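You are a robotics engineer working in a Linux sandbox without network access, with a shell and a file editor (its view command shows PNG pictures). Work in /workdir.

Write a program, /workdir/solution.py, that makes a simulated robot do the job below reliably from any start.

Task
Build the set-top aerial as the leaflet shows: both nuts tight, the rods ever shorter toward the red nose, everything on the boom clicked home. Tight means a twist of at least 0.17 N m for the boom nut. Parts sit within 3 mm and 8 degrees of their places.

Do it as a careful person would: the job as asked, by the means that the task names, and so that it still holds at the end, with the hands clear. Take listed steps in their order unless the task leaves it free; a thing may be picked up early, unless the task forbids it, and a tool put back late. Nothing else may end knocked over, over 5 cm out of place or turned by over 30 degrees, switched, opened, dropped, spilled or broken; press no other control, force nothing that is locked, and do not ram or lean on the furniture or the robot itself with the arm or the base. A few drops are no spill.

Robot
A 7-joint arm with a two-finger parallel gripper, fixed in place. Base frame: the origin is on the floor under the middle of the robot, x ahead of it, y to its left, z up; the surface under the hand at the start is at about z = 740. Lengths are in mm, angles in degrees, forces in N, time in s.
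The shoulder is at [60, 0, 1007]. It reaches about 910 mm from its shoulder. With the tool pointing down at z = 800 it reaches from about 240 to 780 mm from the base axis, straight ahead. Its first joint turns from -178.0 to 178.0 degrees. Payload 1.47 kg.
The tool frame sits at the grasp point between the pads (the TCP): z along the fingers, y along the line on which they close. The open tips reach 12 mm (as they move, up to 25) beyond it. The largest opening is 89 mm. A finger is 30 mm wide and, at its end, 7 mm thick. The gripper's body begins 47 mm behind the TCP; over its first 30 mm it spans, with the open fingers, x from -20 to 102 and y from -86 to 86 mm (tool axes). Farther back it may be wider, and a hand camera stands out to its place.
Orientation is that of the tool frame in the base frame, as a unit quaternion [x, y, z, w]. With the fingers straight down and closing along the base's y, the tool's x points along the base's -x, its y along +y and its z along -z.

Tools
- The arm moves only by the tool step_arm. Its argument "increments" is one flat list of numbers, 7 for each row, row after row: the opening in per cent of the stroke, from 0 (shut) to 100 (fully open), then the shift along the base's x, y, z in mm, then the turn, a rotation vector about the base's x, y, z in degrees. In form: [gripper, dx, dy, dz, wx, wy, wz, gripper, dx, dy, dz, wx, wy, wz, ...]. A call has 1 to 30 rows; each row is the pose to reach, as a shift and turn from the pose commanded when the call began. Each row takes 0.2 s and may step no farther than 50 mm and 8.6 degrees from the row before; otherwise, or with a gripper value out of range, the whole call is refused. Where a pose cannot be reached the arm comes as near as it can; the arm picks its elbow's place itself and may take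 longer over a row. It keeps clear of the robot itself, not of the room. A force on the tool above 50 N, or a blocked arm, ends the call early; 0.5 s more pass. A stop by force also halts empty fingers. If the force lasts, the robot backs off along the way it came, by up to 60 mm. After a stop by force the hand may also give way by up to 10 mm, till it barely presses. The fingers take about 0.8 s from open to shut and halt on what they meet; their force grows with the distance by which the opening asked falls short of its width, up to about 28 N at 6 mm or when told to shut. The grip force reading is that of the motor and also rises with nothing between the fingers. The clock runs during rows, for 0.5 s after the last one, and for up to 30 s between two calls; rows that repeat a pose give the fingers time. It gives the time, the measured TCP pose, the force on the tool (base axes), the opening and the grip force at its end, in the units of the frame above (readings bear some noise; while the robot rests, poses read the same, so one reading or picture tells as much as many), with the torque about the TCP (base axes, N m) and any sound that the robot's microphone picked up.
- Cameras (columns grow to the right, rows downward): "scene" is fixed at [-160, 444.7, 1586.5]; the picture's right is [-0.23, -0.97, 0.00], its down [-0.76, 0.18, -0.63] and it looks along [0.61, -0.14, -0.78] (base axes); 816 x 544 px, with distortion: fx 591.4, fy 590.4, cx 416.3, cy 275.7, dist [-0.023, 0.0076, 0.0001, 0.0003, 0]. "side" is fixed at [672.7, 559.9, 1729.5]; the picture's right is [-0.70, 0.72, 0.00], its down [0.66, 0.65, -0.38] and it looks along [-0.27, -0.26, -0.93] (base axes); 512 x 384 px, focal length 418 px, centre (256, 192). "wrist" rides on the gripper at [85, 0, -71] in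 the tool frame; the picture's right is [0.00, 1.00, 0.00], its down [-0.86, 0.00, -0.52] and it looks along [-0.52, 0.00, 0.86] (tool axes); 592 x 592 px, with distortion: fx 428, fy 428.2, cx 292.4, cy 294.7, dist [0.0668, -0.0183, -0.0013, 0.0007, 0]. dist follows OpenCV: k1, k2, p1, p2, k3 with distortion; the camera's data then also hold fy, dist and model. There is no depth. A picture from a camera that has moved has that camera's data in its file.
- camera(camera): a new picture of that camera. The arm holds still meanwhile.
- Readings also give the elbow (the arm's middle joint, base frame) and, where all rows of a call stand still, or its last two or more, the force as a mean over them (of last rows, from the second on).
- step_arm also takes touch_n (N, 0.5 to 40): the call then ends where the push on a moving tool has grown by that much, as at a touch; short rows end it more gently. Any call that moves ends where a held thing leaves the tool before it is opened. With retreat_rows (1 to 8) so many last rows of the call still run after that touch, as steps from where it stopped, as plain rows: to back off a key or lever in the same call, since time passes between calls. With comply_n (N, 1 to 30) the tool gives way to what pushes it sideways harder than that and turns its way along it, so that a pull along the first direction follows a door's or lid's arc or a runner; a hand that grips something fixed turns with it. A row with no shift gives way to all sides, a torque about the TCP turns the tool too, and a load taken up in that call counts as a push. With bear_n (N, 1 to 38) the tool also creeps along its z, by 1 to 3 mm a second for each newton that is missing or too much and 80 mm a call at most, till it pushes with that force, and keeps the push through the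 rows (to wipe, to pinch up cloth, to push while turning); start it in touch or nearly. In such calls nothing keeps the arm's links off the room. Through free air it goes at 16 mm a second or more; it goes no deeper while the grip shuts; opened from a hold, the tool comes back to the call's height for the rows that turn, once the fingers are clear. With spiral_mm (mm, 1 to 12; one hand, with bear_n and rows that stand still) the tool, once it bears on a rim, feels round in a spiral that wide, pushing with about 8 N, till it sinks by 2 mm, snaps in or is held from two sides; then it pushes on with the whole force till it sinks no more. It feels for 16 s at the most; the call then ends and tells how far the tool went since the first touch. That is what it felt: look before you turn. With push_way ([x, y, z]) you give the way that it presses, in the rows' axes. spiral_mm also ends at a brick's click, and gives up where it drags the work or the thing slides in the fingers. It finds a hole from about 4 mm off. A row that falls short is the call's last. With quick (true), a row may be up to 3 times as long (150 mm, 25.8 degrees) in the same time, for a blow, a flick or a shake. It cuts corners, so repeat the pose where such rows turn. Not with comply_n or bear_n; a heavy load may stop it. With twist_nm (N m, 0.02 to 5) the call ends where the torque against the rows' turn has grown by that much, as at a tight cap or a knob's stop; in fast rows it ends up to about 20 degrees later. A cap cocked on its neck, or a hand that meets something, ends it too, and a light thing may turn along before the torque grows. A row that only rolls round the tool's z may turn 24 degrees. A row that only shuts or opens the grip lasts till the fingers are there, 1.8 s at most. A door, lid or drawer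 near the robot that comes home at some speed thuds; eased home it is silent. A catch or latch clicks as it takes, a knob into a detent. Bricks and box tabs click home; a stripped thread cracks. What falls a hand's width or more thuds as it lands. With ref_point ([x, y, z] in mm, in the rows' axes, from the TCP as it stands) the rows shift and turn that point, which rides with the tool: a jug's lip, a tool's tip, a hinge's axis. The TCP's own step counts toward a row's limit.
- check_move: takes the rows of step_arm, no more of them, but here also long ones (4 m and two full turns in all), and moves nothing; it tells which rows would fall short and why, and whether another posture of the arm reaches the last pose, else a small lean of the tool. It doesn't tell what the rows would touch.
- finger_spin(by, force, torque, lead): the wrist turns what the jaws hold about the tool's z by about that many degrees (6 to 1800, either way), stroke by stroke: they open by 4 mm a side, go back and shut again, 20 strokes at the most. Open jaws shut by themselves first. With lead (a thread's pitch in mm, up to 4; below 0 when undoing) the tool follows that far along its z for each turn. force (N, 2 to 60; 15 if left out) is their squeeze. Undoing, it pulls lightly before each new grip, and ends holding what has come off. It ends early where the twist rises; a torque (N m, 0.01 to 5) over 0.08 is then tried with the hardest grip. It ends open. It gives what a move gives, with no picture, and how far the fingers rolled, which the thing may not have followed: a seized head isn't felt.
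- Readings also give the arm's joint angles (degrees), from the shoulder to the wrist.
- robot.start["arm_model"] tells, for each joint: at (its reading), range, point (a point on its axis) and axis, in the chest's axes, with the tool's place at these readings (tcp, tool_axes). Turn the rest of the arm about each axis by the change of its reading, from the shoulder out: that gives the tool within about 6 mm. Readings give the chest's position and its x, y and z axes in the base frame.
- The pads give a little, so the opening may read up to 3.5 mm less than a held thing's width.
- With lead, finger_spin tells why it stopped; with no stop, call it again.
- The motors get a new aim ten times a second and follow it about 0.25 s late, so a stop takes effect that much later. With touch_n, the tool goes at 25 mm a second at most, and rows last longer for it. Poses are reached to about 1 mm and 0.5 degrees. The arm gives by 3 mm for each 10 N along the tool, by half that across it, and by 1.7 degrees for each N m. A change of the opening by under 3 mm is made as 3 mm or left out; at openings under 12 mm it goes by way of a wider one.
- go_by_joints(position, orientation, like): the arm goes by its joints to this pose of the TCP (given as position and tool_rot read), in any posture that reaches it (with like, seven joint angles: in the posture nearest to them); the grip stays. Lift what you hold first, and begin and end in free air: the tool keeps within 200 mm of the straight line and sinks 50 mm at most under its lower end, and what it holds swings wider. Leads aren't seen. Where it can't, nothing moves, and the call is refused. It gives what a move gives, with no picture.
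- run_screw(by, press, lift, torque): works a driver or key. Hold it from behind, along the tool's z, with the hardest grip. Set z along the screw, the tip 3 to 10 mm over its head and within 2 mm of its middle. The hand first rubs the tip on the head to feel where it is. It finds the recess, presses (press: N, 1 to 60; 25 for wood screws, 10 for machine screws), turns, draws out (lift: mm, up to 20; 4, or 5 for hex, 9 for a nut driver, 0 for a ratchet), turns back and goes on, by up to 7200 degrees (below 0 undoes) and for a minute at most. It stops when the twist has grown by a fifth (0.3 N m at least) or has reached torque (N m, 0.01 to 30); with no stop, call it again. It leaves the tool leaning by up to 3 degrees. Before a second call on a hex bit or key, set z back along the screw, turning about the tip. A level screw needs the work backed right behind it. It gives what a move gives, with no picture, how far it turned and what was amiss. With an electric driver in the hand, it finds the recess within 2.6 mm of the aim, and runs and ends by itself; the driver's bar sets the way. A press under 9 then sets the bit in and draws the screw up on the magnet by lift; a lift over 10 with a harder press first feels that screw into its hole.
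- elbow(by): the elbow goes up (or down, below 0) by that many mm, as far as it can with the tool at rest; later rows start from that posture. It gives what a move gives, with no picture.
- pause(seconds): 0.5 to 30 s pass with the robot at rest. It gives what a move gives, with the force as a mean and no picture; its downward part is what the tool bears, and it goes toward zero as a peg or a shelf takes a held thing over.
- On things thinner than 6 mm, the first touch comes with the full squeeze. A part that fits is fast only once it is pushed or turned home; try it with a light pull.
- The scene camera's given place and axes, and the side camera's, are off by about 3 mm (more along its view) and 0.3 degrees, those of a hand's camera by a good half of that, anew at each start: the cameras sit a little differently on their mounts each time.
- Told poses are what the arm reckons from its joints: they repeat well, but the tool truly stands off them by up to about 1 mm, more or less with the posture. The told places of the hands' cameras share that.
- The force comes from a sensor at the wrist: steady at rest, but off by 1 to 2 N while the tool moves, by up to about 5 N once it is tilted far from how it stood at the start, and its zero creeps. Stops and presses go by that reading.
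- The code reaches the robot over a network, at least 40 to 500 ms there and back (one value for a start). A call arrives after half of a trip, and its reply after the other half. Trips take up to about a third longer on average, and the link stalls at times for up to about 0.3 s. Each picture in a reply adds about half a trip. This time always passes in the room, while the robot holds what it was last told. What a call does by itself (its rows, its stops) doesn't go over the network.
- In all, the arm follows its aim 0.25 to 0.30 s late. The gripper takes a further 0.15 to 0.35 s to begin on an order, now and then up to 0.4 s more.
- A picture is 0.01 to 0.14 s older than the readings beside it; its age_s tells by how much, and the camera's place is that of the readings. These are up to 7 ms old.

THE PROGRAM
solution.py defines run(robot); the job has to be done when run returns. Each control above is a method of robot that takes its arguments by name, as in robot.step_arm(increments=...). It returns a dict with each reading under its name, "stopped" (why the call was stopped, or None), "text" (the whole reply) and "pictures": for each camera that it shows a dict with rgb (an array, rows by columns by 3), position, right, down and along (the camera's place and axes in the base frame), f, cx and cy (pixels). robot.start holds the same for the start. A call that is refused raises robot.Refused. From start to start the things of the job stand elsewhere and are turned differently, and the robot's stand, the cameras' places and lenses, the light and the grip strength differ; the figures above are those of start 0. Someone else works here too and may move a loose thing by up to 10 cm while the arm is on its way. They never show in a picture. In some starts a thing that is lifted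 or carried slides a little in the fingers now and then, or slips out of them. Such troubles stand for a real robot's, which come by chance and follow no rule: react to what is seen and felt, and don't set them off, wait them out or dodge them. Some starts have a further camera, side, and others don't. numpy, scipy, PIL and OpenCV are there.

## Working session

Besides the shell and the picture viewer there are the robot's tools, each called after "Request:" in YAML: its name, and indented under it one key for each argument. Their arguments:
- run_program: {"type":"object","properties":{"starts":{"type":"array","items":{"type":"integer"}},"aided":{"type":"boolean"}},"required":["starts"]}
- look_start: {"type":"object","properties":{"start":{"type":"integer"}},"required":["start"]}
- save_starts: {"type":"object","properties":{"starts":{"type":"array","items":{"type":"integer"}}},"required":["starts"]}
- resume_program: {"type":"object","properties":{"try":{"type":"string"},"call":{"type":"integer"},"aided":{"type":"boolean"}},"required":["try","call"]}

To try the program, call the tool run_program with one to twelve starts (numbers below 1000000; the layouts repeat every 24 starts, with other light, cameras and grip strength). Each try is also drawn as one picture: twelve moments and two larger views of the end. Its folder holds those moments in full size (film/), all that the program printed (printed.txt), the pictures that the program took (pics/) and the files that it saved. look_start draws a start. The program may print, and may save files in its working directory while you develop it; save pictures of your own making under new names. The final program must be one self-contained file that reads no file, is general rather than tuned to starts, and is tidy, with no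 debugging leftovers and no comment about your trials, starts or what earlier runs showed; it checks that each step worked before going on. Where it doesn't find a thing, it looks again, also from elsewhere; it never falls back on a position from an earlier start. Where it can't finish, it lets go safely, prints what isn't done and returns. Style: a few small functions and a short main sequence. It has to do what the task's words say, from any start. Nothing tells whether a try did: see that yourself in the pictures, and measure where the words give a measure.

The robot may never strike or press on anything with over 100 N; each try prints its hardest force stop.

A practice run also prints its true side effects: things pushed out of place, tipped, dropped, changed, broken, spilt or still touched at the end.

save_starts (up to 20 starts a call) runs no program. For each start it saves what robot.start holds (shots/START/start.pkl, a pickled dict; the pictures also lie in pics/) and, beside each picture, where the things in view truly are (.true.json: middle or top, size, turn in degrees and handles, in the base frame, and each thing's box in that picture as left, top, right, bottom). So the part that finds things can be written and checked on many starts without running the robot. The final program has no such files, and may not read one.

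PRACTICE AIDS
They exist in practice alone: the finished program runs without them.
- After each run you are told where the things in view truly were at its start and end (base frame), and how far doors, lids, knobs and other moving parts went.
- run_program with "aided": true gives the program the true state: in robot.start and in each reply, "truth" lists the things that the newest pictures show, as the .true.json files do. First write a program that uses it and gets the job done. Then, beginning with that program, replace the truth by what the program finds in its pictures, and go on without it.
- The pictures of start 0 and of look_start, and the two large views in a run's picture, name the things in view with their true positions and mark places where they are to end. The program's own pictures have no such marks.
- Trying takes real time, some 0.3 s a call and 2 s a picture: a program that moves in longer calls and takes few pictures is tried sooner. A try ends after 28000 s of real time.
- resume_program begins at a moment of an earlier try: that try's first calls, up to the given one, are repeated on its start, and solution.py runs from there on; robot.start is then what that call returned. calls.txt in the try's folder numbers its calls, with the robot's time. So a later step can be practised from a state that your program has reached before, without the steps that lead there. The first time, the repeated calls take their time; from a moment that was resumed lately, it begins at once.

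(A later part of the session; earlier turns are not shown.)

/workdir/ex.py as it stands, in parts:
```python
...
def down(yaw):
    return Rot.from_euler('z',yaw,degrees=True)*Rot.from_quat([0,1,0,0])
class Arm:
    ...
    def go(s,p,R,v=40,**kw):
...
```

View /workdir/v/a.png

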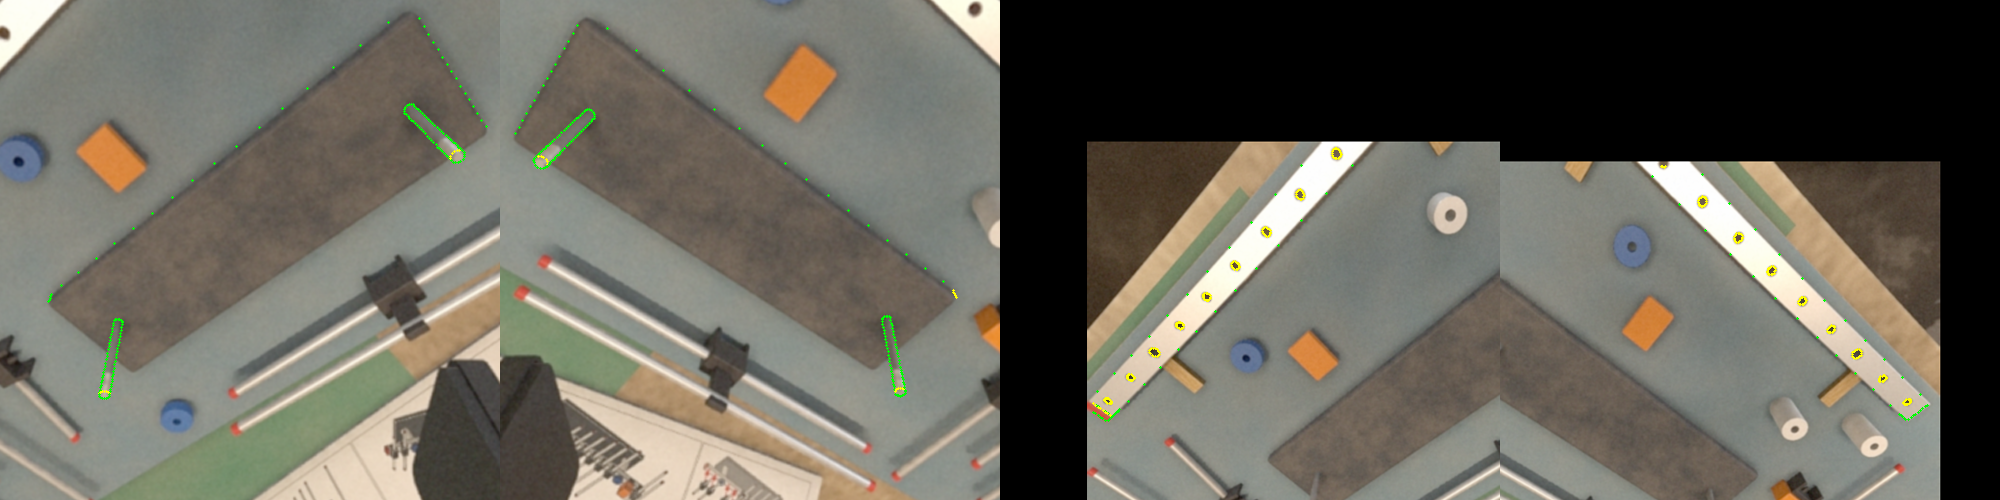

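```bash
cd /workdir; cat > solution.py <<'E'
import sys,json; sys.path.insert(0,'/workdir')
import ex
from ex import *
LOG=open('log.txt','w')
P=lambda *a:print(*a,file=LOG)
ex.print=lambda *a:None
def show(tag,r,p=None,R=None):
    e='' if p is None else (np.round(np.array(r['position'])-p,1),np.degrees((Rot.from_quat(r['tool_rot'])*R.inv()).as_rotvec()).round(2))
    P(tag,r['clock'],e,r['joint angles'],r['force'],r['wrist_torque'])
def run(robot):
    a=Arm(robot)
    r=robot.go_by_joints(position=[350,300,1030],orientation=list(down(-135).as_quat()),like=[45,0,0,100,0,80,0]); P(list(r)); show('gbj',r,[350,300,1030],down(-135))
    a.r=r; a.yaw=-135
    for p in ([600,100,950],[200,600,950],[470,400,900]):
        show('go',a.go(p,down(-135)),p,down(-135))
    r=robot.elbow(by=100); show('elbow',r,p,down(-135)); a.r=r
    for i in range(5):
        show('corr',a.go(p,down(-135)),p,down(-135))
        a.r=robot.pause(seconds=.5); show(' pause',a.r,p,down(-135))
    for d in ([.3,0,0],[.3,0,0],[.3,0,0],[-.3,0,0],[-.3,0,0],[-.3,0,0],[0,0,-10],[0,0,-10],[0,0,10],[0,0,10]):
        r=robot.step_arm(increments=[100,*d,0,0,0]*3); show(str(d),r,p,down(-135))
    for d in ([0,0,.2],[0,0,.2],[0,0,-.2],[0,0,-.2]):
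        r=robot.step_arm(increments=[100,0,0,0,*d]*3); show(str(d),r,p,down(-135))
    r=robot.check_move(increments=[100,400,400,0,0,0,0]); P(r)
    r=robot.check_move(increments=[100,10,10,0,0,0,170]); P(r)
    r=robot.check_move(increments=[100,10,10,0,0,0,10]); P(r)
    r=robot.go_by_joints(position=[600,100,950],orientation=list(down(-300).as_quat()),like=[10,30,0,100,0,80,130]); show('gbj',r,[600,100,950],down(-300))
    r=robot.go_by_joints(position=[200,600,950],orientation=list(down(30).as_quat()),like=[77,30,0,100,0,80,-130]); show('gbj',r,[200,600,950],down(30))
E
```

```text
(no output)
```

Request:
run_program:
  starts: [22]

```text
start 22: the program ran to its end; ended at 52 s after 34 calls; force stops 0; side effects: none; picture: runs/008_start22/film.png
truly, at the start (base frame, mm): aerial boom middle [373.0, 230.0, 763.0], turned 133.0 degrees; boom pillar middle [341.0, 460.0, 768.0], turned 64.0 degrees; boom pillar middle [370.0, 307.0, 768.0], turned -170.0 degrees; boom nut middle [568.0, 113.0, 754.0], turned -166.0 degrees; boom nut middle [516.0, 163.0, 754.0], turned -45.0 degrees; aerial rod middle [647.0, 138.0, 760.0], turned -45.0 degrees; aerial rod middle [306.0, 479.0, 760.0], turned -45.0 degrees; aerial rod middle [701.0, 84.0, 760.0], turned -45.0 degrees; aerial rod middle [252.0, 533.0, 760.0], turned -45.0 degrees; aerial rod middle [636.0, 223.0, 757.0], turned 131.0 degrees; aerial rod middle [183.0, 587.0, 750.0], turned -159.0 degrees; aerial rod middle [279.0, 506.0, 760.0], turned -45.0 degrees; aerial rod middle [674.0, 111.0, 760.0], turned -45.0 degrees; twin-rod reflector middle [505.0, 428.0, 779.0], turned 45.0 degrees; terminal box middle [289.0, 229.0, 755.0], turned -135.0 degrees; terminal box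 lid middle [433.0, 246.0, 755.0], turned -45.0 degrees
truly, at the end (base frame, mm): aerial boom middle [373.0, 230.0, 763.0], turned 133.0 degrees; boom pillar middle [341.0, 460.0, 768.0], turned 64.0 degrees; boom pillar middle [370.0, 307.0, 768.0], turned -170.0 degrees; boom nut middle [568.0, 113.0, 754.0], turned -166.0 degrees; boom nut middle [516.0, 163.0, 754.0], turned -45.0 degrees; aerial rod middle [647.0, 138.0, 760.0], turned -45.0 degrees; aerial rod middle [306.0, 479.0, 760.0], turned -45.0 degrees; aerial rod middle [701.0, 84.0, 760.0], turned -45.0 degrees; aerial rod middle [252.0, 533.0, 760.0], turned -45.0 degrees; aerial rod middle [636.0, 223.0, 757.0], turned 131.0 degrees; aerial rod middle [183.0, 587.0, 750.0], turned -159.0 degrees; aerial rod middle [279.0, 506.0, 760.0], turned -45.0 degrees; aerial rod middle [674.0, 111.0, 760.0], turned -45.0 degrees; twin-rod reflector middle [505.0, 428.0, 779.0], turned 45.0 degrees; terminal box middle [289.0, 229.0, 755.0], turned -135.0 degrees; terminal box lid middle [433.0, 246.0, 755.0], turned -45.0 degrees
```

```bash
cd /workdir; cat runs/008*/log.txt | sed 's/array//g'
```

```text
['stopped', 'text', 'clock', 'position', 'tool_rot', 'force', 'wrist_torque', 'finger_gap', 'finger_force', 'joint angles', 'elbow', 'chest position', 'chest axes', 'pictures']
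gbj 3.7 (([ 0.2,  0.2, -0.5]), ([-0.21, -0.09, -0.08])) [44.1, -11.8, 1.8, 119.1, 0.2, 72.8, 0.9] [0.1, 0.1, -0.1] [-0.01, 0.01, 0.0]
go 6.2 (([ 0.3, -0.4,  0.4]), ([ 0.32,  0.13, -0.08])) [23.8, 16.5, -15.2, 99.4, 5.1, 64.9, -38.0] [0.4, -0.1, 0.1] [0.02, 0.04, 0.0]
go 11.0 (([0.6, 0. , 1.1]), ([ 0.15, -0.06,  0.18])) [69.2, 30.1, 10.4, 79.1, -5.4, 71.2, 34.8] [-0.1, 0.1, 0.0] [-0.01, -0.03, 0.0]
go 13.4 (([-0.1,  0.9,  0.1]), ([0.17, 0.19, 0.28])) [41.8, 23.1, 3.0, 97.8, -1.1, 59.1, -0.3] [-0.3, 0.1, 0.2] [0.0, -0.05, -0.01]
elbow 14.5 (([ 0. , -0.7, -0.7]), ([0.  , 0.  , 0.18])) [41.8, 23.0, 2.9, 98.1, -1.2, 58.9, -0.1] [0.3, 0.3, -0.1] [-0.04, 0.03, 0.0]
corr 15.3 (([-0.2,  0.6, -0.4]), ([-0.3 ,  0.12, -0.23])) [42.0, 23.4, 2.8, 97.4, -1.4, 59.5, 0.5] [-0.1, 0.3, -0.5] [-0.03, -0.02, 0.0]
 pause 16.4 (([0.3, 0.4, 0.1]), ([-0.15,  0.06, -0.23])) [41.9, 23.3, 2.8, 97.4, -1.4, 59.5, 0.4] [0.3, 0.4, -0.2] [-0.05, 0.03, 0.0]
corr 18.0 (([-1.5,  0.9,  0. ]), ([-0.15,  0.06, -0.23])) [42.0, 23.2, 2.8, 97.6, -1.4, 59.4, 0.5] [-0.1, 0.2, 0.1] [-0.03, -0.02, 0.0]
 pause 19.1 (([-1.8,  1. ,  0. ]), ([-0.15,  0.06, -0.23])) [42.1, 23.2, 2.9, 97.7, -1.4, 59.4, 0.6] [0.3, -0.1, -0.1] [0.01, 0.04, 0.01]
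corr 20.0 (([ 0. , -0.6, -0.2]), ([ 0.26, -0.02,  0.39])) [41.6, 22.8, 3.0, 98.3, -1.1, 58.7, -0.4] [0.2, 0.2, 0.1] [-0.02, 0.03, -0.01]
 pause 21.1 (([ 0.4, -0.7, -0.2]), ([ 0.15, -0.06,  0.28])) [41.6, 22.9, 2.9, 98.2, -1.2, 58.7, -0.4] [0.0, 0.2, 0.1] [-0.02, 0.0, -0.01]
corr 22.0 (([-0.2,  0.6, -0.3]), ([-0.15,  0.06, -0.23])) [42.0, 23.3, 2.8, 97.5, -1.4, 59.5, 0.5] [0.2, 0.2, -0.1] [-0.03, 0.03, 0.0]
 pause 23.1 (([-0.3,  0.6, -0.2]), ([-0.15,  0.06, -0.23])) [41.9, 23.3, 2.8, 97.5, -1.4, 59.5, 0.4] [0.1, 0.1, -0.1] [-0.02, 0.02, 0.01]
corr 23.9 (([ 0.2, -0.7, -0.2]), ([0.11, 0.04, 0.18])) [41.7, 23.0, 2.9, 98.1, -1.2, 58.9, -0.2] [-0.1, 0.4, 0.2] [-0.06, -0.02, -0.01]
 pause 25.0 (([ 0.5, -0.7, -0.4]), ([0.  , 0.  , 0.03])) [41.7, 23.1, 2.9, 97.9, -1.3, 59.0, -0.1] [0.1, 0.3, 0.0] [-0.03, 0.02, 0.0]
[0.3, 0, 0] 26.3 (([ 0.5, -0.7, -0.4]), ([0.  , 0.  , 0.03])) [41.7, 23.1, 2.9, 97.9, -1.3, 59.0, -0.1] [0.1, 0.4, 0.2] [-0.05, 0.02, 0.0]
[0.3, 0, 0] 27.5 (([ 0.5, -0.7, -0.4]), ([0.  , 0.  , 0.03])) [41.7, 23.1, 2.9, 97.9, -1.3, 59.0, -0.1] [0.2, 0.2, 0.3] [-0.03, 0.03, 0.0]
[0.3, 0, 0] 28.8 (([ 0.5, -0.7, -0.4]), ([0.  , 0.  , 0.03])) [41.7, 23.1, 2.9, 97.9, -1.3, 59.0, -0.1] [0.2, 0.3, 0.2] [-0.04, 0.03, 0.0]
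[-0.3, 0, 0] 30.0 (([ 0.5, -0.7, -0.4]), ([0.  , 0.  , 0.03])) [41.7, 23.1, 2.9, 97.9, -1.3, 59.0, -0.1] [0.1, 0.3, 0.1] [-0.03, 0.02, 0.0]
[-0.3, 0, 0] 31.3 (([ 0.5, -0.7, -0.4]), ([0.  , 0.  , 0.03])) [41.7, 23.1, 2.9, 97.9, -1.3, 59.0, -0.1] [0.3, 0.4, 0.1] [-0.05, 0.04, 0.0]
[-0.3, 0, 0] 32.5 (([ 0.5, -0.7, -0.4]), ([0.  , 0.  , 0.03])) [41.7, 23.1, 2.9, 97.9, -1.3, 59.0, -0.1] [0.2, 0.3, 0.2] [-0.04, 0.03, 0.0]
[0, 0, -10] 33.8 (([ 0.7, -0.7, -9.7]), ([0.  , 0.  , 0.03])) [41.7, 23.7, 2.9, 98.6, -1.4, 57.8, -0.1] [0.0, 0.2, -0.1] [-0.03, 0.0, 0.0]
[0, 0, -10] 35.0 (([  0.7,  -0.5, -19.9]), ([0.  , 0.  , 0.03])) [41.7, 24.4, 2.9, 99.3, -1.4, 56.3, 0.0] [0.0, 0.1, -0.1] [-0.01, 0.0, 0.0]
[0, 0, 10] 36.2 (([  0.1,  -0.9, -10.4]), ([0.  , 0.  , 0.03])) [41.6, 23.7, 3.0, 98.8, -1.4, 57.6, 0.0] [0.1, 0.3, -0.1] [-0.03, 0.01, 0.0]
[0, 0, 10] 37.5 (([ 0.1, -0.5,  0.1]), ([0.  , 0.  , 0.03])) [41.6, 23.0, 3.1, 97.9, -1.4, 59.1, 0.0] [0.0, 0.0, 0.1] [0.01, 0.0, 0.0]
[0, 0, 0.2] 38.7 (([ 0.1, -0.5, -0.1]), ([0.  , 0.  , 0.03])) [41.6, 23.0, 3.1, 97.9, -1.4, 59.1, 0.0] [0.1, 0.3, 0.0] [-0.04, 0.01, 0.0]
[0, 0, 0.2] 40.0 (([ 0.1, -0.5, -0.1]), ([0.  , 0.  , 0.65])) [41.5, 23.0, 3.2, 97.9, -1.4, 59.1, -0.5] [0.0, 0.1, 0.1] [-0.01, 0.01, -0.01]
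[0, 0, -0.2] 41.2 (([ 0.1, -0.5, -0.1]), ([0.  , 0.  , 0.65])) [41.5, 23.0, 3.2, 97.9, -1.4, 59.1, -0.5] [0.2, 0.1, 0.0] [-0.01, 0.03, -0.01]
[0, 0, -0.2] 42.5 (([ 0.1, -0.5, -0.1]), ([0.  , 0.  , 0.13])) [41.6, 23.0, 3.1, 97.9, -1.4, 59.1, 0.0] [0.3, 0.3, 0.1] [-0.04, 0.04, -0.01]
{'stopped': None, 'text': 'would fall short: row 1 (row 1: the arm is stretched; short by 428.0 mm and 0.0 degrees; no clear posture reaches the last pose from here)', 'would fall short': 'row 1 (row 1: the arm is stretched; short by 428.0 mm and 0.0 degrees; no clear posture reaches the last pose from here)', 'pictures': {}}
{'stopped': None, 'text': 'every row is in reach', 'every row is in reach': '', 'pictures': {}}
{'stopped': None, 'text': 'every row is in reach', 'every row is in reach': '', 'pictures': {}}
gbj 46.2 (([-0.2, -0.7,  0.1]), ([ 0., -0.,  0.])) [24.2, 16.4, -15.6, 99.6, 4.8, 64.6, 127.2] [0.0, 0.2, -0.1] [-0.03, 0.01, 0.0]
gbj 52.1 (([-0.1,  0. ,  0.3]), ([-0.08, -0.14, -0.2 ])) [73.3, 29.9, 4.9, 79.1, -2.8, 71.2, -131.3] [0.1, 0.1, 0.1] [0.0, 0.01, 0.0]
```

```bash
cd /workdir && ls && ls src runs && cat src/a_geometry.py && cat src/c_vision.py && cat ex.py
```

```text
__pycache__
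calib_dims.py
calib_foot.py
cam.py
col.py
col2.py
ex.py
h.py
mont.py
pics
runs
shots
solution.py
src
start0
tab.py
tab.txt
v
runs:
003_start0
004_start0
005_start22
006_start0
006_start3
007_start0
007_start22
007_start3
007_start8
008_start22

src:
a_geometry.py
c_vision.py
"""Builds the set-top aerial: pillars, boom, nuts, terminal box, lid, reflector, rods.

Parts are found by colour and measured by fitting their shapes to the edges in the hand camera's
pictures. Lengths are in mm, angles in degrees; poses are 4 x 4 matrices in the base frame.
"""
import itertools

import cv2
import numpy as np
from scipy.spatial.transform import Rotation

X, Y, Z = np.eye(3)


class Setback(Exception):
    """A step went wrong; it can be tried again after a new look."""


# ---------------------------------------------------------------- poses

def shift(*offset):
    pose = np.eye(4)
    pose[:3, 3] = np.ravel(offset)
    return pose


def turn(axis, degrees=1.0):
    pose = np.eye(4)
    pose[:3, :3] = cv2.Rodrigues(np.radians(degrees) * np.asarray(axis, float))[0]
    return pose


def inv(pose):
    return np.linalg.inv(pose)


def carry(pose, points):
    return np.asarray(points, float) @ pose[:3, :3].T + pose[:3, 3]


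def unit(vectors):
    return vectors / (np.linalg.norm(vectors, axis=-1, keepdims=True) + 1e-12)


def norm(vector):
    return float(np.linalg.norm(vector))


def heading(vector):
    return float(np.degrees(np.arctan2(vector[1], vector[0])))


def wrap(degrees):
    return (degrees + 180) % 360 - 180


def angle(a, b):
    return float(np.degrees(np.arccos(np.clip(unit(a) @ unit(b), -1, 1))))


def turn_between(start, end):
    """Rotation vector, in base axes, that takes one pose's attitude to the other's."""
    return Rotation.from_matrix(end[:3, :3] @ start[:3, :3].T).as_rotvec(degrees=True)


def nudge(pose, step, pivot):
    """The pose turned by step[3:] about a point and then shifted by step[:3]."""
    return shift(pivot + step[:3]) @ turn(step[3:]) @ shift(-pivot) @ pose


# ---------------------------------------------------------------- shapes

class Shape:
    """Blocks and cylinders, each (colour, middle, size, cylinder's axis or None), with holes."""

    def __init__(self, solids, holes=(), bevel=0.6):
        self.colours = np.array([s[0] for s in solids])
        self.middles = np.array([s[1] for s in solids], float)
        self.halves = np.array([s[2] for s in solids], float) / 2
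        self.round = np.array([[s[3] not in (None, k) for k in range(3)] for s in solids])
        self.low = (self.middles - self.halves).min(0)
        self.high = (self.middles + self.halves).max(0)
        self.middle = (self.low + self.high) / 2
        self.holes, self.bevel = holes, bevel
        self._edges = None

    def distances(self, points):
        """Signed distance of each point from each solid."""
        offset = points[:, None] - self.middles
        out = np.abs(offset) - self.halves
        radial = np.sqrt((offset ** 2 * self.round).sum(-1)) - (self.halves * self.round).max(1)
        out = np.where(self.round, -1e6, out)
        radial = np.where(self.round.any(1), radial, -1e6)
        outside = np.sqrt((np.maximum(out, 0) ** 2).sum(-1) + np.maximum(radial, 0) ** 2)
        return outside + np.minimum(np.maximum(out.max(-1), radial), 0)

    def crossings(self, points, ways, grow):
        """Where each line enters and leaves each solid; it enters after it leaves on a miss."""
        offset, halves = points[:, None] - self.middles, self.halves + grow
        ways = np.where(np.abs(ways) < 1e-9, 1e-9, ways)[:, None]
        one, two = (-halves - offset) / ways, (halves - offset) / ways
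        enter, leave = np.minimum(one, two).max(-1), np.maximum(one, two).min(-1)
        a = (ways ** 2 * self.round).sum(-1) + 1e-12
        b = (ways * offset * self.round).sum(-1)
        c = (offset ** 2 * self.round).sum(-1) - (halves * self.round).max(1) ** 2
        root = np.sqrt(np.maximum(b * b - a * c, 0))
        is_round = self.round.any(1)
        return (np.where(is_round, np.maximum(enter, (-b - root) / a), enter),
                np.where(is_round, np.minimum(leave, (-b + root) / a), leave))

    def hides(self, points, eye, grow=-0.35):
        enter, leave = self.crossings(points, unit(eye - points), grow)
        return ((leave > enter) & (leave > 0)).any(1)

    @property
    def edges(self):
        """Samples along the edges: point, tangent, the two faces' normals, radius, solid."""
        if self._edges is None:
            rows = []
            for k in range(len(self.middles)):
                rows += self._cylinder_edges(k) if self.round[k].any() else self._block_edges(k)
            for middle, diameter, way in self.holes:
                for out in circle(X, Y, 16):
                    rows.append((middle + out * diameter / 2, np.cross(Z, out), way * Z, way * Z, 0, 0))
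            point, tangent, one, two, radius, solid = (np.array(c) for c in zip(*rows))
            alike = self.colours == self.colours[solid][:, None]
            alike[np.arange(len(solid)), solid] = False
            joint = np.zeros(len(solid), bool)
            for face in (one, two):
                probe = point + face * (radius[:, None] + 0.3)
                joint |= ((self.distances(probe) < 0.1) & alike).any(1) & face.any(1)
            self._edges = [c[~joint] for c in (point, tangent, one, two, radius, solid)]
        return self._edges

    def _block_edges(self, k):
        rows, half = [], self.halves[k] - self.bevel
        for a, b, c in ((X, Y, Z), (Y, Z, X), (Z, X, Y)):
            for one, two in itertools.product((b, -b), (c, -c)):
                rows += [(self.middles[k] + (a * t + one + two) * half, a, one, two, self.bevel, k)
                         for t in spread(half @ a, 2.0)]
        return rows

    def _cylinder_edges(self, k):
        a, b = np.eye(3)[self.round[k]]
        axis = np.cross(a, b)
        radius, half = self.halves[k] @ a, abs(self.halves[k] @ axis)
        rows = []
        for way in (axis, -axis):
            rows += [(self.middles[k] + axis * half * t, way, 0 * X, 0 * X, radius, k)
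                     for t in spread(half, 2.0)]
            rows += [(self.middles[k] + way * half + out * radius, np.cross(axis, out), way, out, 0, k)
                     for out in circle(a, b, 32 if radius > 6 else 16)]
        return rows

    def outline(self, eye):
        """The edge samples that an eye sees: point, outward way, tangent, colour, on the rim?"""
        point, tangent, one, two, radius, solid = self.edges
        sight = unit(eye - point)
        a, b = (one * sight).sum(1), (two * sight).sum(1)
        out = unit(np.cross(tangent, sight))
        out[(out * (one + two)).sum(1) < 0] *= -1
        rim, crease = (a * b <= 0), (a > 0.1) & (b > 0.1)
        point = point + radius[:, None] * np.where(rim[:, None], out, unit(one + two))
        seen = np.flatnonzero(rim | crease)
        seen = seen[~self.hides(point[seen], eye)]
        enter, leave = self.crossings(point[seen] + out[seen] * 0.8, sight[seen], 0)
        colour = self.colours[solid[seen]]
        backed = ((leave > enter) & (self.colours == colour[:, None])).any(1)
        return point[seen], out[seen], tangent[seen], colour, rim[seen] & ~backed


def spread(half, spacing):
    """Even samples of -1..1 for an edge with this half length."""
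    count = int(np.clip(2 * half / spacing, 2, 16))
    return (np.arange(count) + 0.5) / count * 2 - 1


def circle(a, b, count):
    return [a * np.cos(t) + b * np.sin(t) for t in np.arange(count) * 2 * np.pi / count]


# ---------------------------------------------------------------- pictures

def soft(value, edge, width):
    return np.clip((value - edge) / width + 0.5, 0, 1)


class View:
    """One picture with its camera's pose and, once balanced, a map of each part colour."""

    def __init__(self, picture, fingers=None):
        self.told = np.eye(4)
        self.told[:3] = np.transpose([picture[k] for k in ("right", "down", "along", "position")])
        self.told[:3, :3] = Rotation.from_matrix(self.told[:3, :3]).as_matrix()
        self.pose = self.told
        self.focal = np.array([picture["f"], picture.get("fy", picture["f"])], float)
        self.centre = np.array([picture["cx"], picture["cy"]], float)
        self.dist = np.array(picture.get("dist", np.zeros(5)), float)
        self.rgb = cv2.GaussianBlur(picture["rgb"].astype(np.float32), (0, 0), 0.7)
        self.size = np.array(self.rgb.shape[1::-1])
        self.fingers = fingers
        self.maps = {}

    @property
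    def eye(self):
        return self.pose[:3, 3]

    def tones(self):
        """Warmth, greenness and lightness of each pixel, as logarithms."""
        red, green, blue = np.moveaxis(np.log(self.rgb + 2), -1, 0)
        return np.dstack([red - blue, green - (red + blue) / 2, (red + green + blue) / 3])

    def balance(self, board_tone):
        """Makes the colour maps, relative to the board's colour; returns that as seen here."""
        tones = self.tones()
        sample = tones[::4, ::4].reshape(-1, 3)
        alike = (np.abs(sample - board_tone) < (0.09, 0.05, 0.9)).all(1)
        if alike.mean() > 0.02:
            board_tone = np.array([*board_tone[:2], np.median(sample[alike, 2])])
        warm, green, light = np.moveaxis((tones - board_tone).astype(np.float32), -1, 0)
        grey = soft(warm, 0.12, 0.12) * soft(-warm, -0.47, 0.12) * soft(-green, -0.08, 0.08)
        self.maps = {
            "red": soft(-green, 0.3, 0.15) * soft(warm, 0.6, 0.2),
            "orange": soft(warm, 1.15, 0.3) * soft(green, -0.25, 0.1),
            "blue": soft(-warm, 0.42, 0.2),
            "black": soft(-light, 0.42, 0.2) * soft(warm, 0.08, 0.12) * soft(-warm, -0.75, 0.2)
            * soft(-green, -0.1, 0.1),
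            "iron": grey * soft(-light, -0.1, 0.2),
            "metal": np.maximum(grey * soft(light, -0.3, 0.2), soft(light, 0.5, 0.2) * soft(-warm, -0.45, 0.1)),
            "board": soft(-np.abs(warm), -0.14, 0.1) * soft(-np.abs(green), -0.1, 0.08)
            * soft(-light, -0.45, 0.2),
        }
        return board_tone

    def pixels(self, points):
        local = (np.asarray(points, float) - self.eye) @ self.pose[:3, :3]
        x, y = np.moveaxis(np.clip(local[..., :2] / np.maximum(local[..., 2:], 1), -1.4, 1.4), -1, 0)
        k1, k2, p1, p2, k3 = self.dist
        r2 = x * x + y * y
        gain = 1 + r2 * (k1 + r2 * (k2 + r2 * k3))
        bent = [x * gain + 2 * p1 * x * y + p2 * (r2 + 2 * x * x),
                y * gain + 2 * p2 * x * y + p1 * (r2 + 2 * y * y)]
        return np.stack(bent, -1) * self.focal + self.centre

    def rays(self, pixels):
        matrix = np.array([[self.focal[0], 0, self.centre[0]], [0, self.focal[1], self.centre[1]], Z])
        flat = cv2.undistortPoints(np.reshape(pixels, (-1, 1, 2)).astype(float), matrix, self.dist)[:, 0]
        return unit(np.c_[flat, np.ones(len(flat))] @ self.pose[:3, :3].T)

    def at_height(self, pixels, z):
        rays = self.rays(pixels)
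        return self.eye + rays * (z - self.eye[2]) / np.minimum(rays[:, 2:], -0.05)

    def shows(self, points, margin=4):
        """Which points lie in the picture and not behind the fingers."""
        pixels = self.pixels(points)
        shown = ((pixels > margin) & (pixels < self.size - 1 - margin)).all(1)
        if self.fingers is not None and shown.any():
            to_tool = CAMERA @ inv(self.pose)
            shown[shown] = ~self.fingers.hides(carry(to_tool, points[shown]), CAMERA[:3, 3], 0.8)
        return shown

    def read(self, image, pixels):
        grid = np.asarray(pixels, np.float32).reshape(len(pixels), -1, 2)
        values = cv2.remap(image, grid, None, cv2.INTER_LINEAR, borderMode=cv2.BORDER_REPLICATE)
        return values.reshape(np.shape(pixels)[:-1] + image.shape[2:])


# ---------------------------------------------------------------- fitting shapes to pictures

def match_edges(view, shape, pose, reach, others=()):
    """Looks up to `reach` pixels across each edge of a shape for that edge in the picture.

    Gives the samples' points, their normals in the picture, the offsets found, how sure each is
    and which samples lie on the shape's rim.
    """
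    point, out, tangent, colour, rim = shape.outline(carry(inv(pose), view.eye))
    point = carry(pose, point)
    keep = view.shows(point) & (rim if reach > 3 else True)
    for other in others:
        if keep.any():
            back = inv(other.pose)
            keep[keep] = ~other.shape.hides(carry(back, point[keep]), carry(back, view.eye), 0.5)
    if keep.sum() < 6:
        return None
    point, colour, rim = point[keep], colour[keep], rim[keep]
    pixel = view.pixels(point)
    along = unit(view.pixels(point + tangent[keep] @ pose[:3, :3].T * 0.1) - pixel)
    normal = along[:, ::-1] * (1, -1)
    normal[((view.pixels(point + out[keep] @ pose[:3, :3].T * 0.1) - pixel) * normal).sum(1) < 0] *= -1
    steps = np.arange(-reach - 3, reach + 3.1, 0.5)
    line = pixel[:, None] + steps[:, None] * normal[:, None]
    lines = np.stack([line - 1.2 * along[:, None], line, line + 1.2 * along[:, None]], 2)
    inside = np.zeros(line.shape[:2])
    for name in np.unique(colour):
        inside[colour == name] = view.read(view.maps[name], lines[colour == name]).mean(2)
    drop = sum(inside[:, 6 - k:-6 - k] - inside[:, 6 + k:len(steps) - 6 + k] for k in (2, 4, 6)) / 3
    offsets = steps[6:-6]
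    if reach > 3:
        response = np.maximum(drop, 0) * (1 - 0.5 * (offsets / reach) ** 2)
        sure = response.max(1) ** 2
    else:
        rgb = np.sqrt(view.read(view.rgb, lines).mean(2))
        response = np.linalg.norm(rgb[:, 7:-5] - rgb[:, 5:-7], axis=2)
        response *= np.where(rim[:, None], 0.3 + soft(drop, 0.25, 0.4), 1)
        sure = np.clip((response.max(1) - 0.15) / 0.5, 0, 1) * np.where(rim, 1, 0.5)
    best = np.clip(response.argmax(1), 1, len(offsets) - 2)
    before, peak, after = (response[np.arange(len(best)), best + k] for k in (-1, 0, 1))
    sure = sure * (peak >= np.maximum(before, after))
    found = offsets[best] + 0.25 * np.clip((after - before) / (2 * peak - before - after + 1e-9), -1, 1)
    agree = np.where(rim, inside[:, len(steps) // 2 - 4], np.nan)
    return point, normal, found, sure, agree


def pixel_slopes(view, points, normals, pivot):
    """How far points move along their picture normals per mm and degree of a rigid step."""
    pixel = view.pixels(points)
    slope = np.stack([((view.pixels(points + 0.1 * a) - pixel) * normals).sum(1) for a in (X, Y, Z)], 1) * 10
    return np.c_[slope, np.radians(np.cross(points - pivot, slope))]


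def fit(shape, guess, views, slack, reaches=(10, 6, 4, 2.5, 2, 1.5, 1.5), others=()):
    """Moves a shape from a guess till its edges lie on those in the views.

    `slack` tells how far it is likely to be off: three shifts and three turns in base axes.
    Gives the pose and a score from 0 to 1.
    """
    pose, moved, prior = guess, np.zeros(6), np.asarray(slack, float) ** -2.0
    for reach in reaches:
        pivot = carry(pose, shape.middle)
        found = [(view, match_edges(view, shape, pose, reach, others)) for view in views]
        found = [(pixel_slopes(view, *match[:2], pivot), *match[2:]) for view, match in found if match]
        if not found:
            return guess, 0.0
        slopes, offsets, sure, agree = (np.concatenate(column) for column in zip(*found))
        step, noise = np.zeros(6), max(reach / 3, 0.5)
        for width in (3 * noise, 2 * noise, noise, noise):
            left = offsets - slopes @ step
            weighted = slopes.T * sure / (1 + (left / width) ** 2) ** 2 / (3 * noise) ** 2
            step = np.linalg.solve(weighted @ slopes + np.diag(prior), weighted @ offsets - prior * moved)
        pose, moved = nudge(pose, step, pivot), moved + step
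    rim = ~np.isnan(agree)
    if rim.sum() < 12:
        return pose, 0.0
    on_edge = np.minimum(2 * sure, 1) * np.exp(-(offsets - slopes @ step) ** 2 / 2)
    return pose, float(np.mean(on_edge[rim] * (0.3 + 0.7 * agree[rim])))


import numpy as np, os, sys, time
from scipy.spatial.transform import Rotation as Rot
U=np.array([1,-1,0])/2**.5; V=np.array([1,1,0])/2**.5; Z=np.array([0,0,1.])
def down(yaw):
    return Rot.from_euler('z',yaw,degrees=True)*Rot.from_quat([0,1,0,0])
class Arm:
    def __init__(s,robot):
        s.robot=robot; s.r=robot.start; s.g=100; s.yaw=0
    def go(s,p,R,v=40,**kw):
        p0=np.array(s.r['position']); R0=Rot.from_quat(s.r['tool_rot'])
        d=np.array(p)-p0; w=np.degrees((R*R0.inv()).as_rotvec())
        n=int(max(np.linalg.norm(d)/v,np.linalg.norm(w)/8))+1
        rows=[]
        for i in range(1,n+1): rows+=[s.g,*(d*i/n),*(w*i/n)]
        s.r=s.robot.step_arm(increments=[float(x) for x in rows],**kw)
        t=[l for l in s.r['text'].split('\n') if not l.startswith(('chest','elbow'))]
        print(' | '.join(t))
        return s.r
    def turn(s,yaw,z=950):
        p=np.array(s.r['position']); p[2]=max(p[2],z)
        s.go(p,down(s.yaw))
        while abs(yaw-s.yaw)>.1:
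            s.yaw+=np.clip(yaw-s.yaw,-150,150); s.go(p,down(s.yaw))
    def look(s,target,yaw,dist,lean=0,off=0):
        R=down(yaw)*Rot.from_euler('y',lean,degrees=True)
        al=R.apply(Rot.from_euler('y',off,degrees=True).apply([-.5161,0,.8565]))
        p=np.array(target)-al*dist-R.apply([85,0,-71])
        if abs(yaw-s.yaw)>1: s.turn(yaw)
        s.go([p[0],p[1],max(p[2],880)],R)
        s.go(p,R)
        return s.robot.camera(camera='wrist')
```

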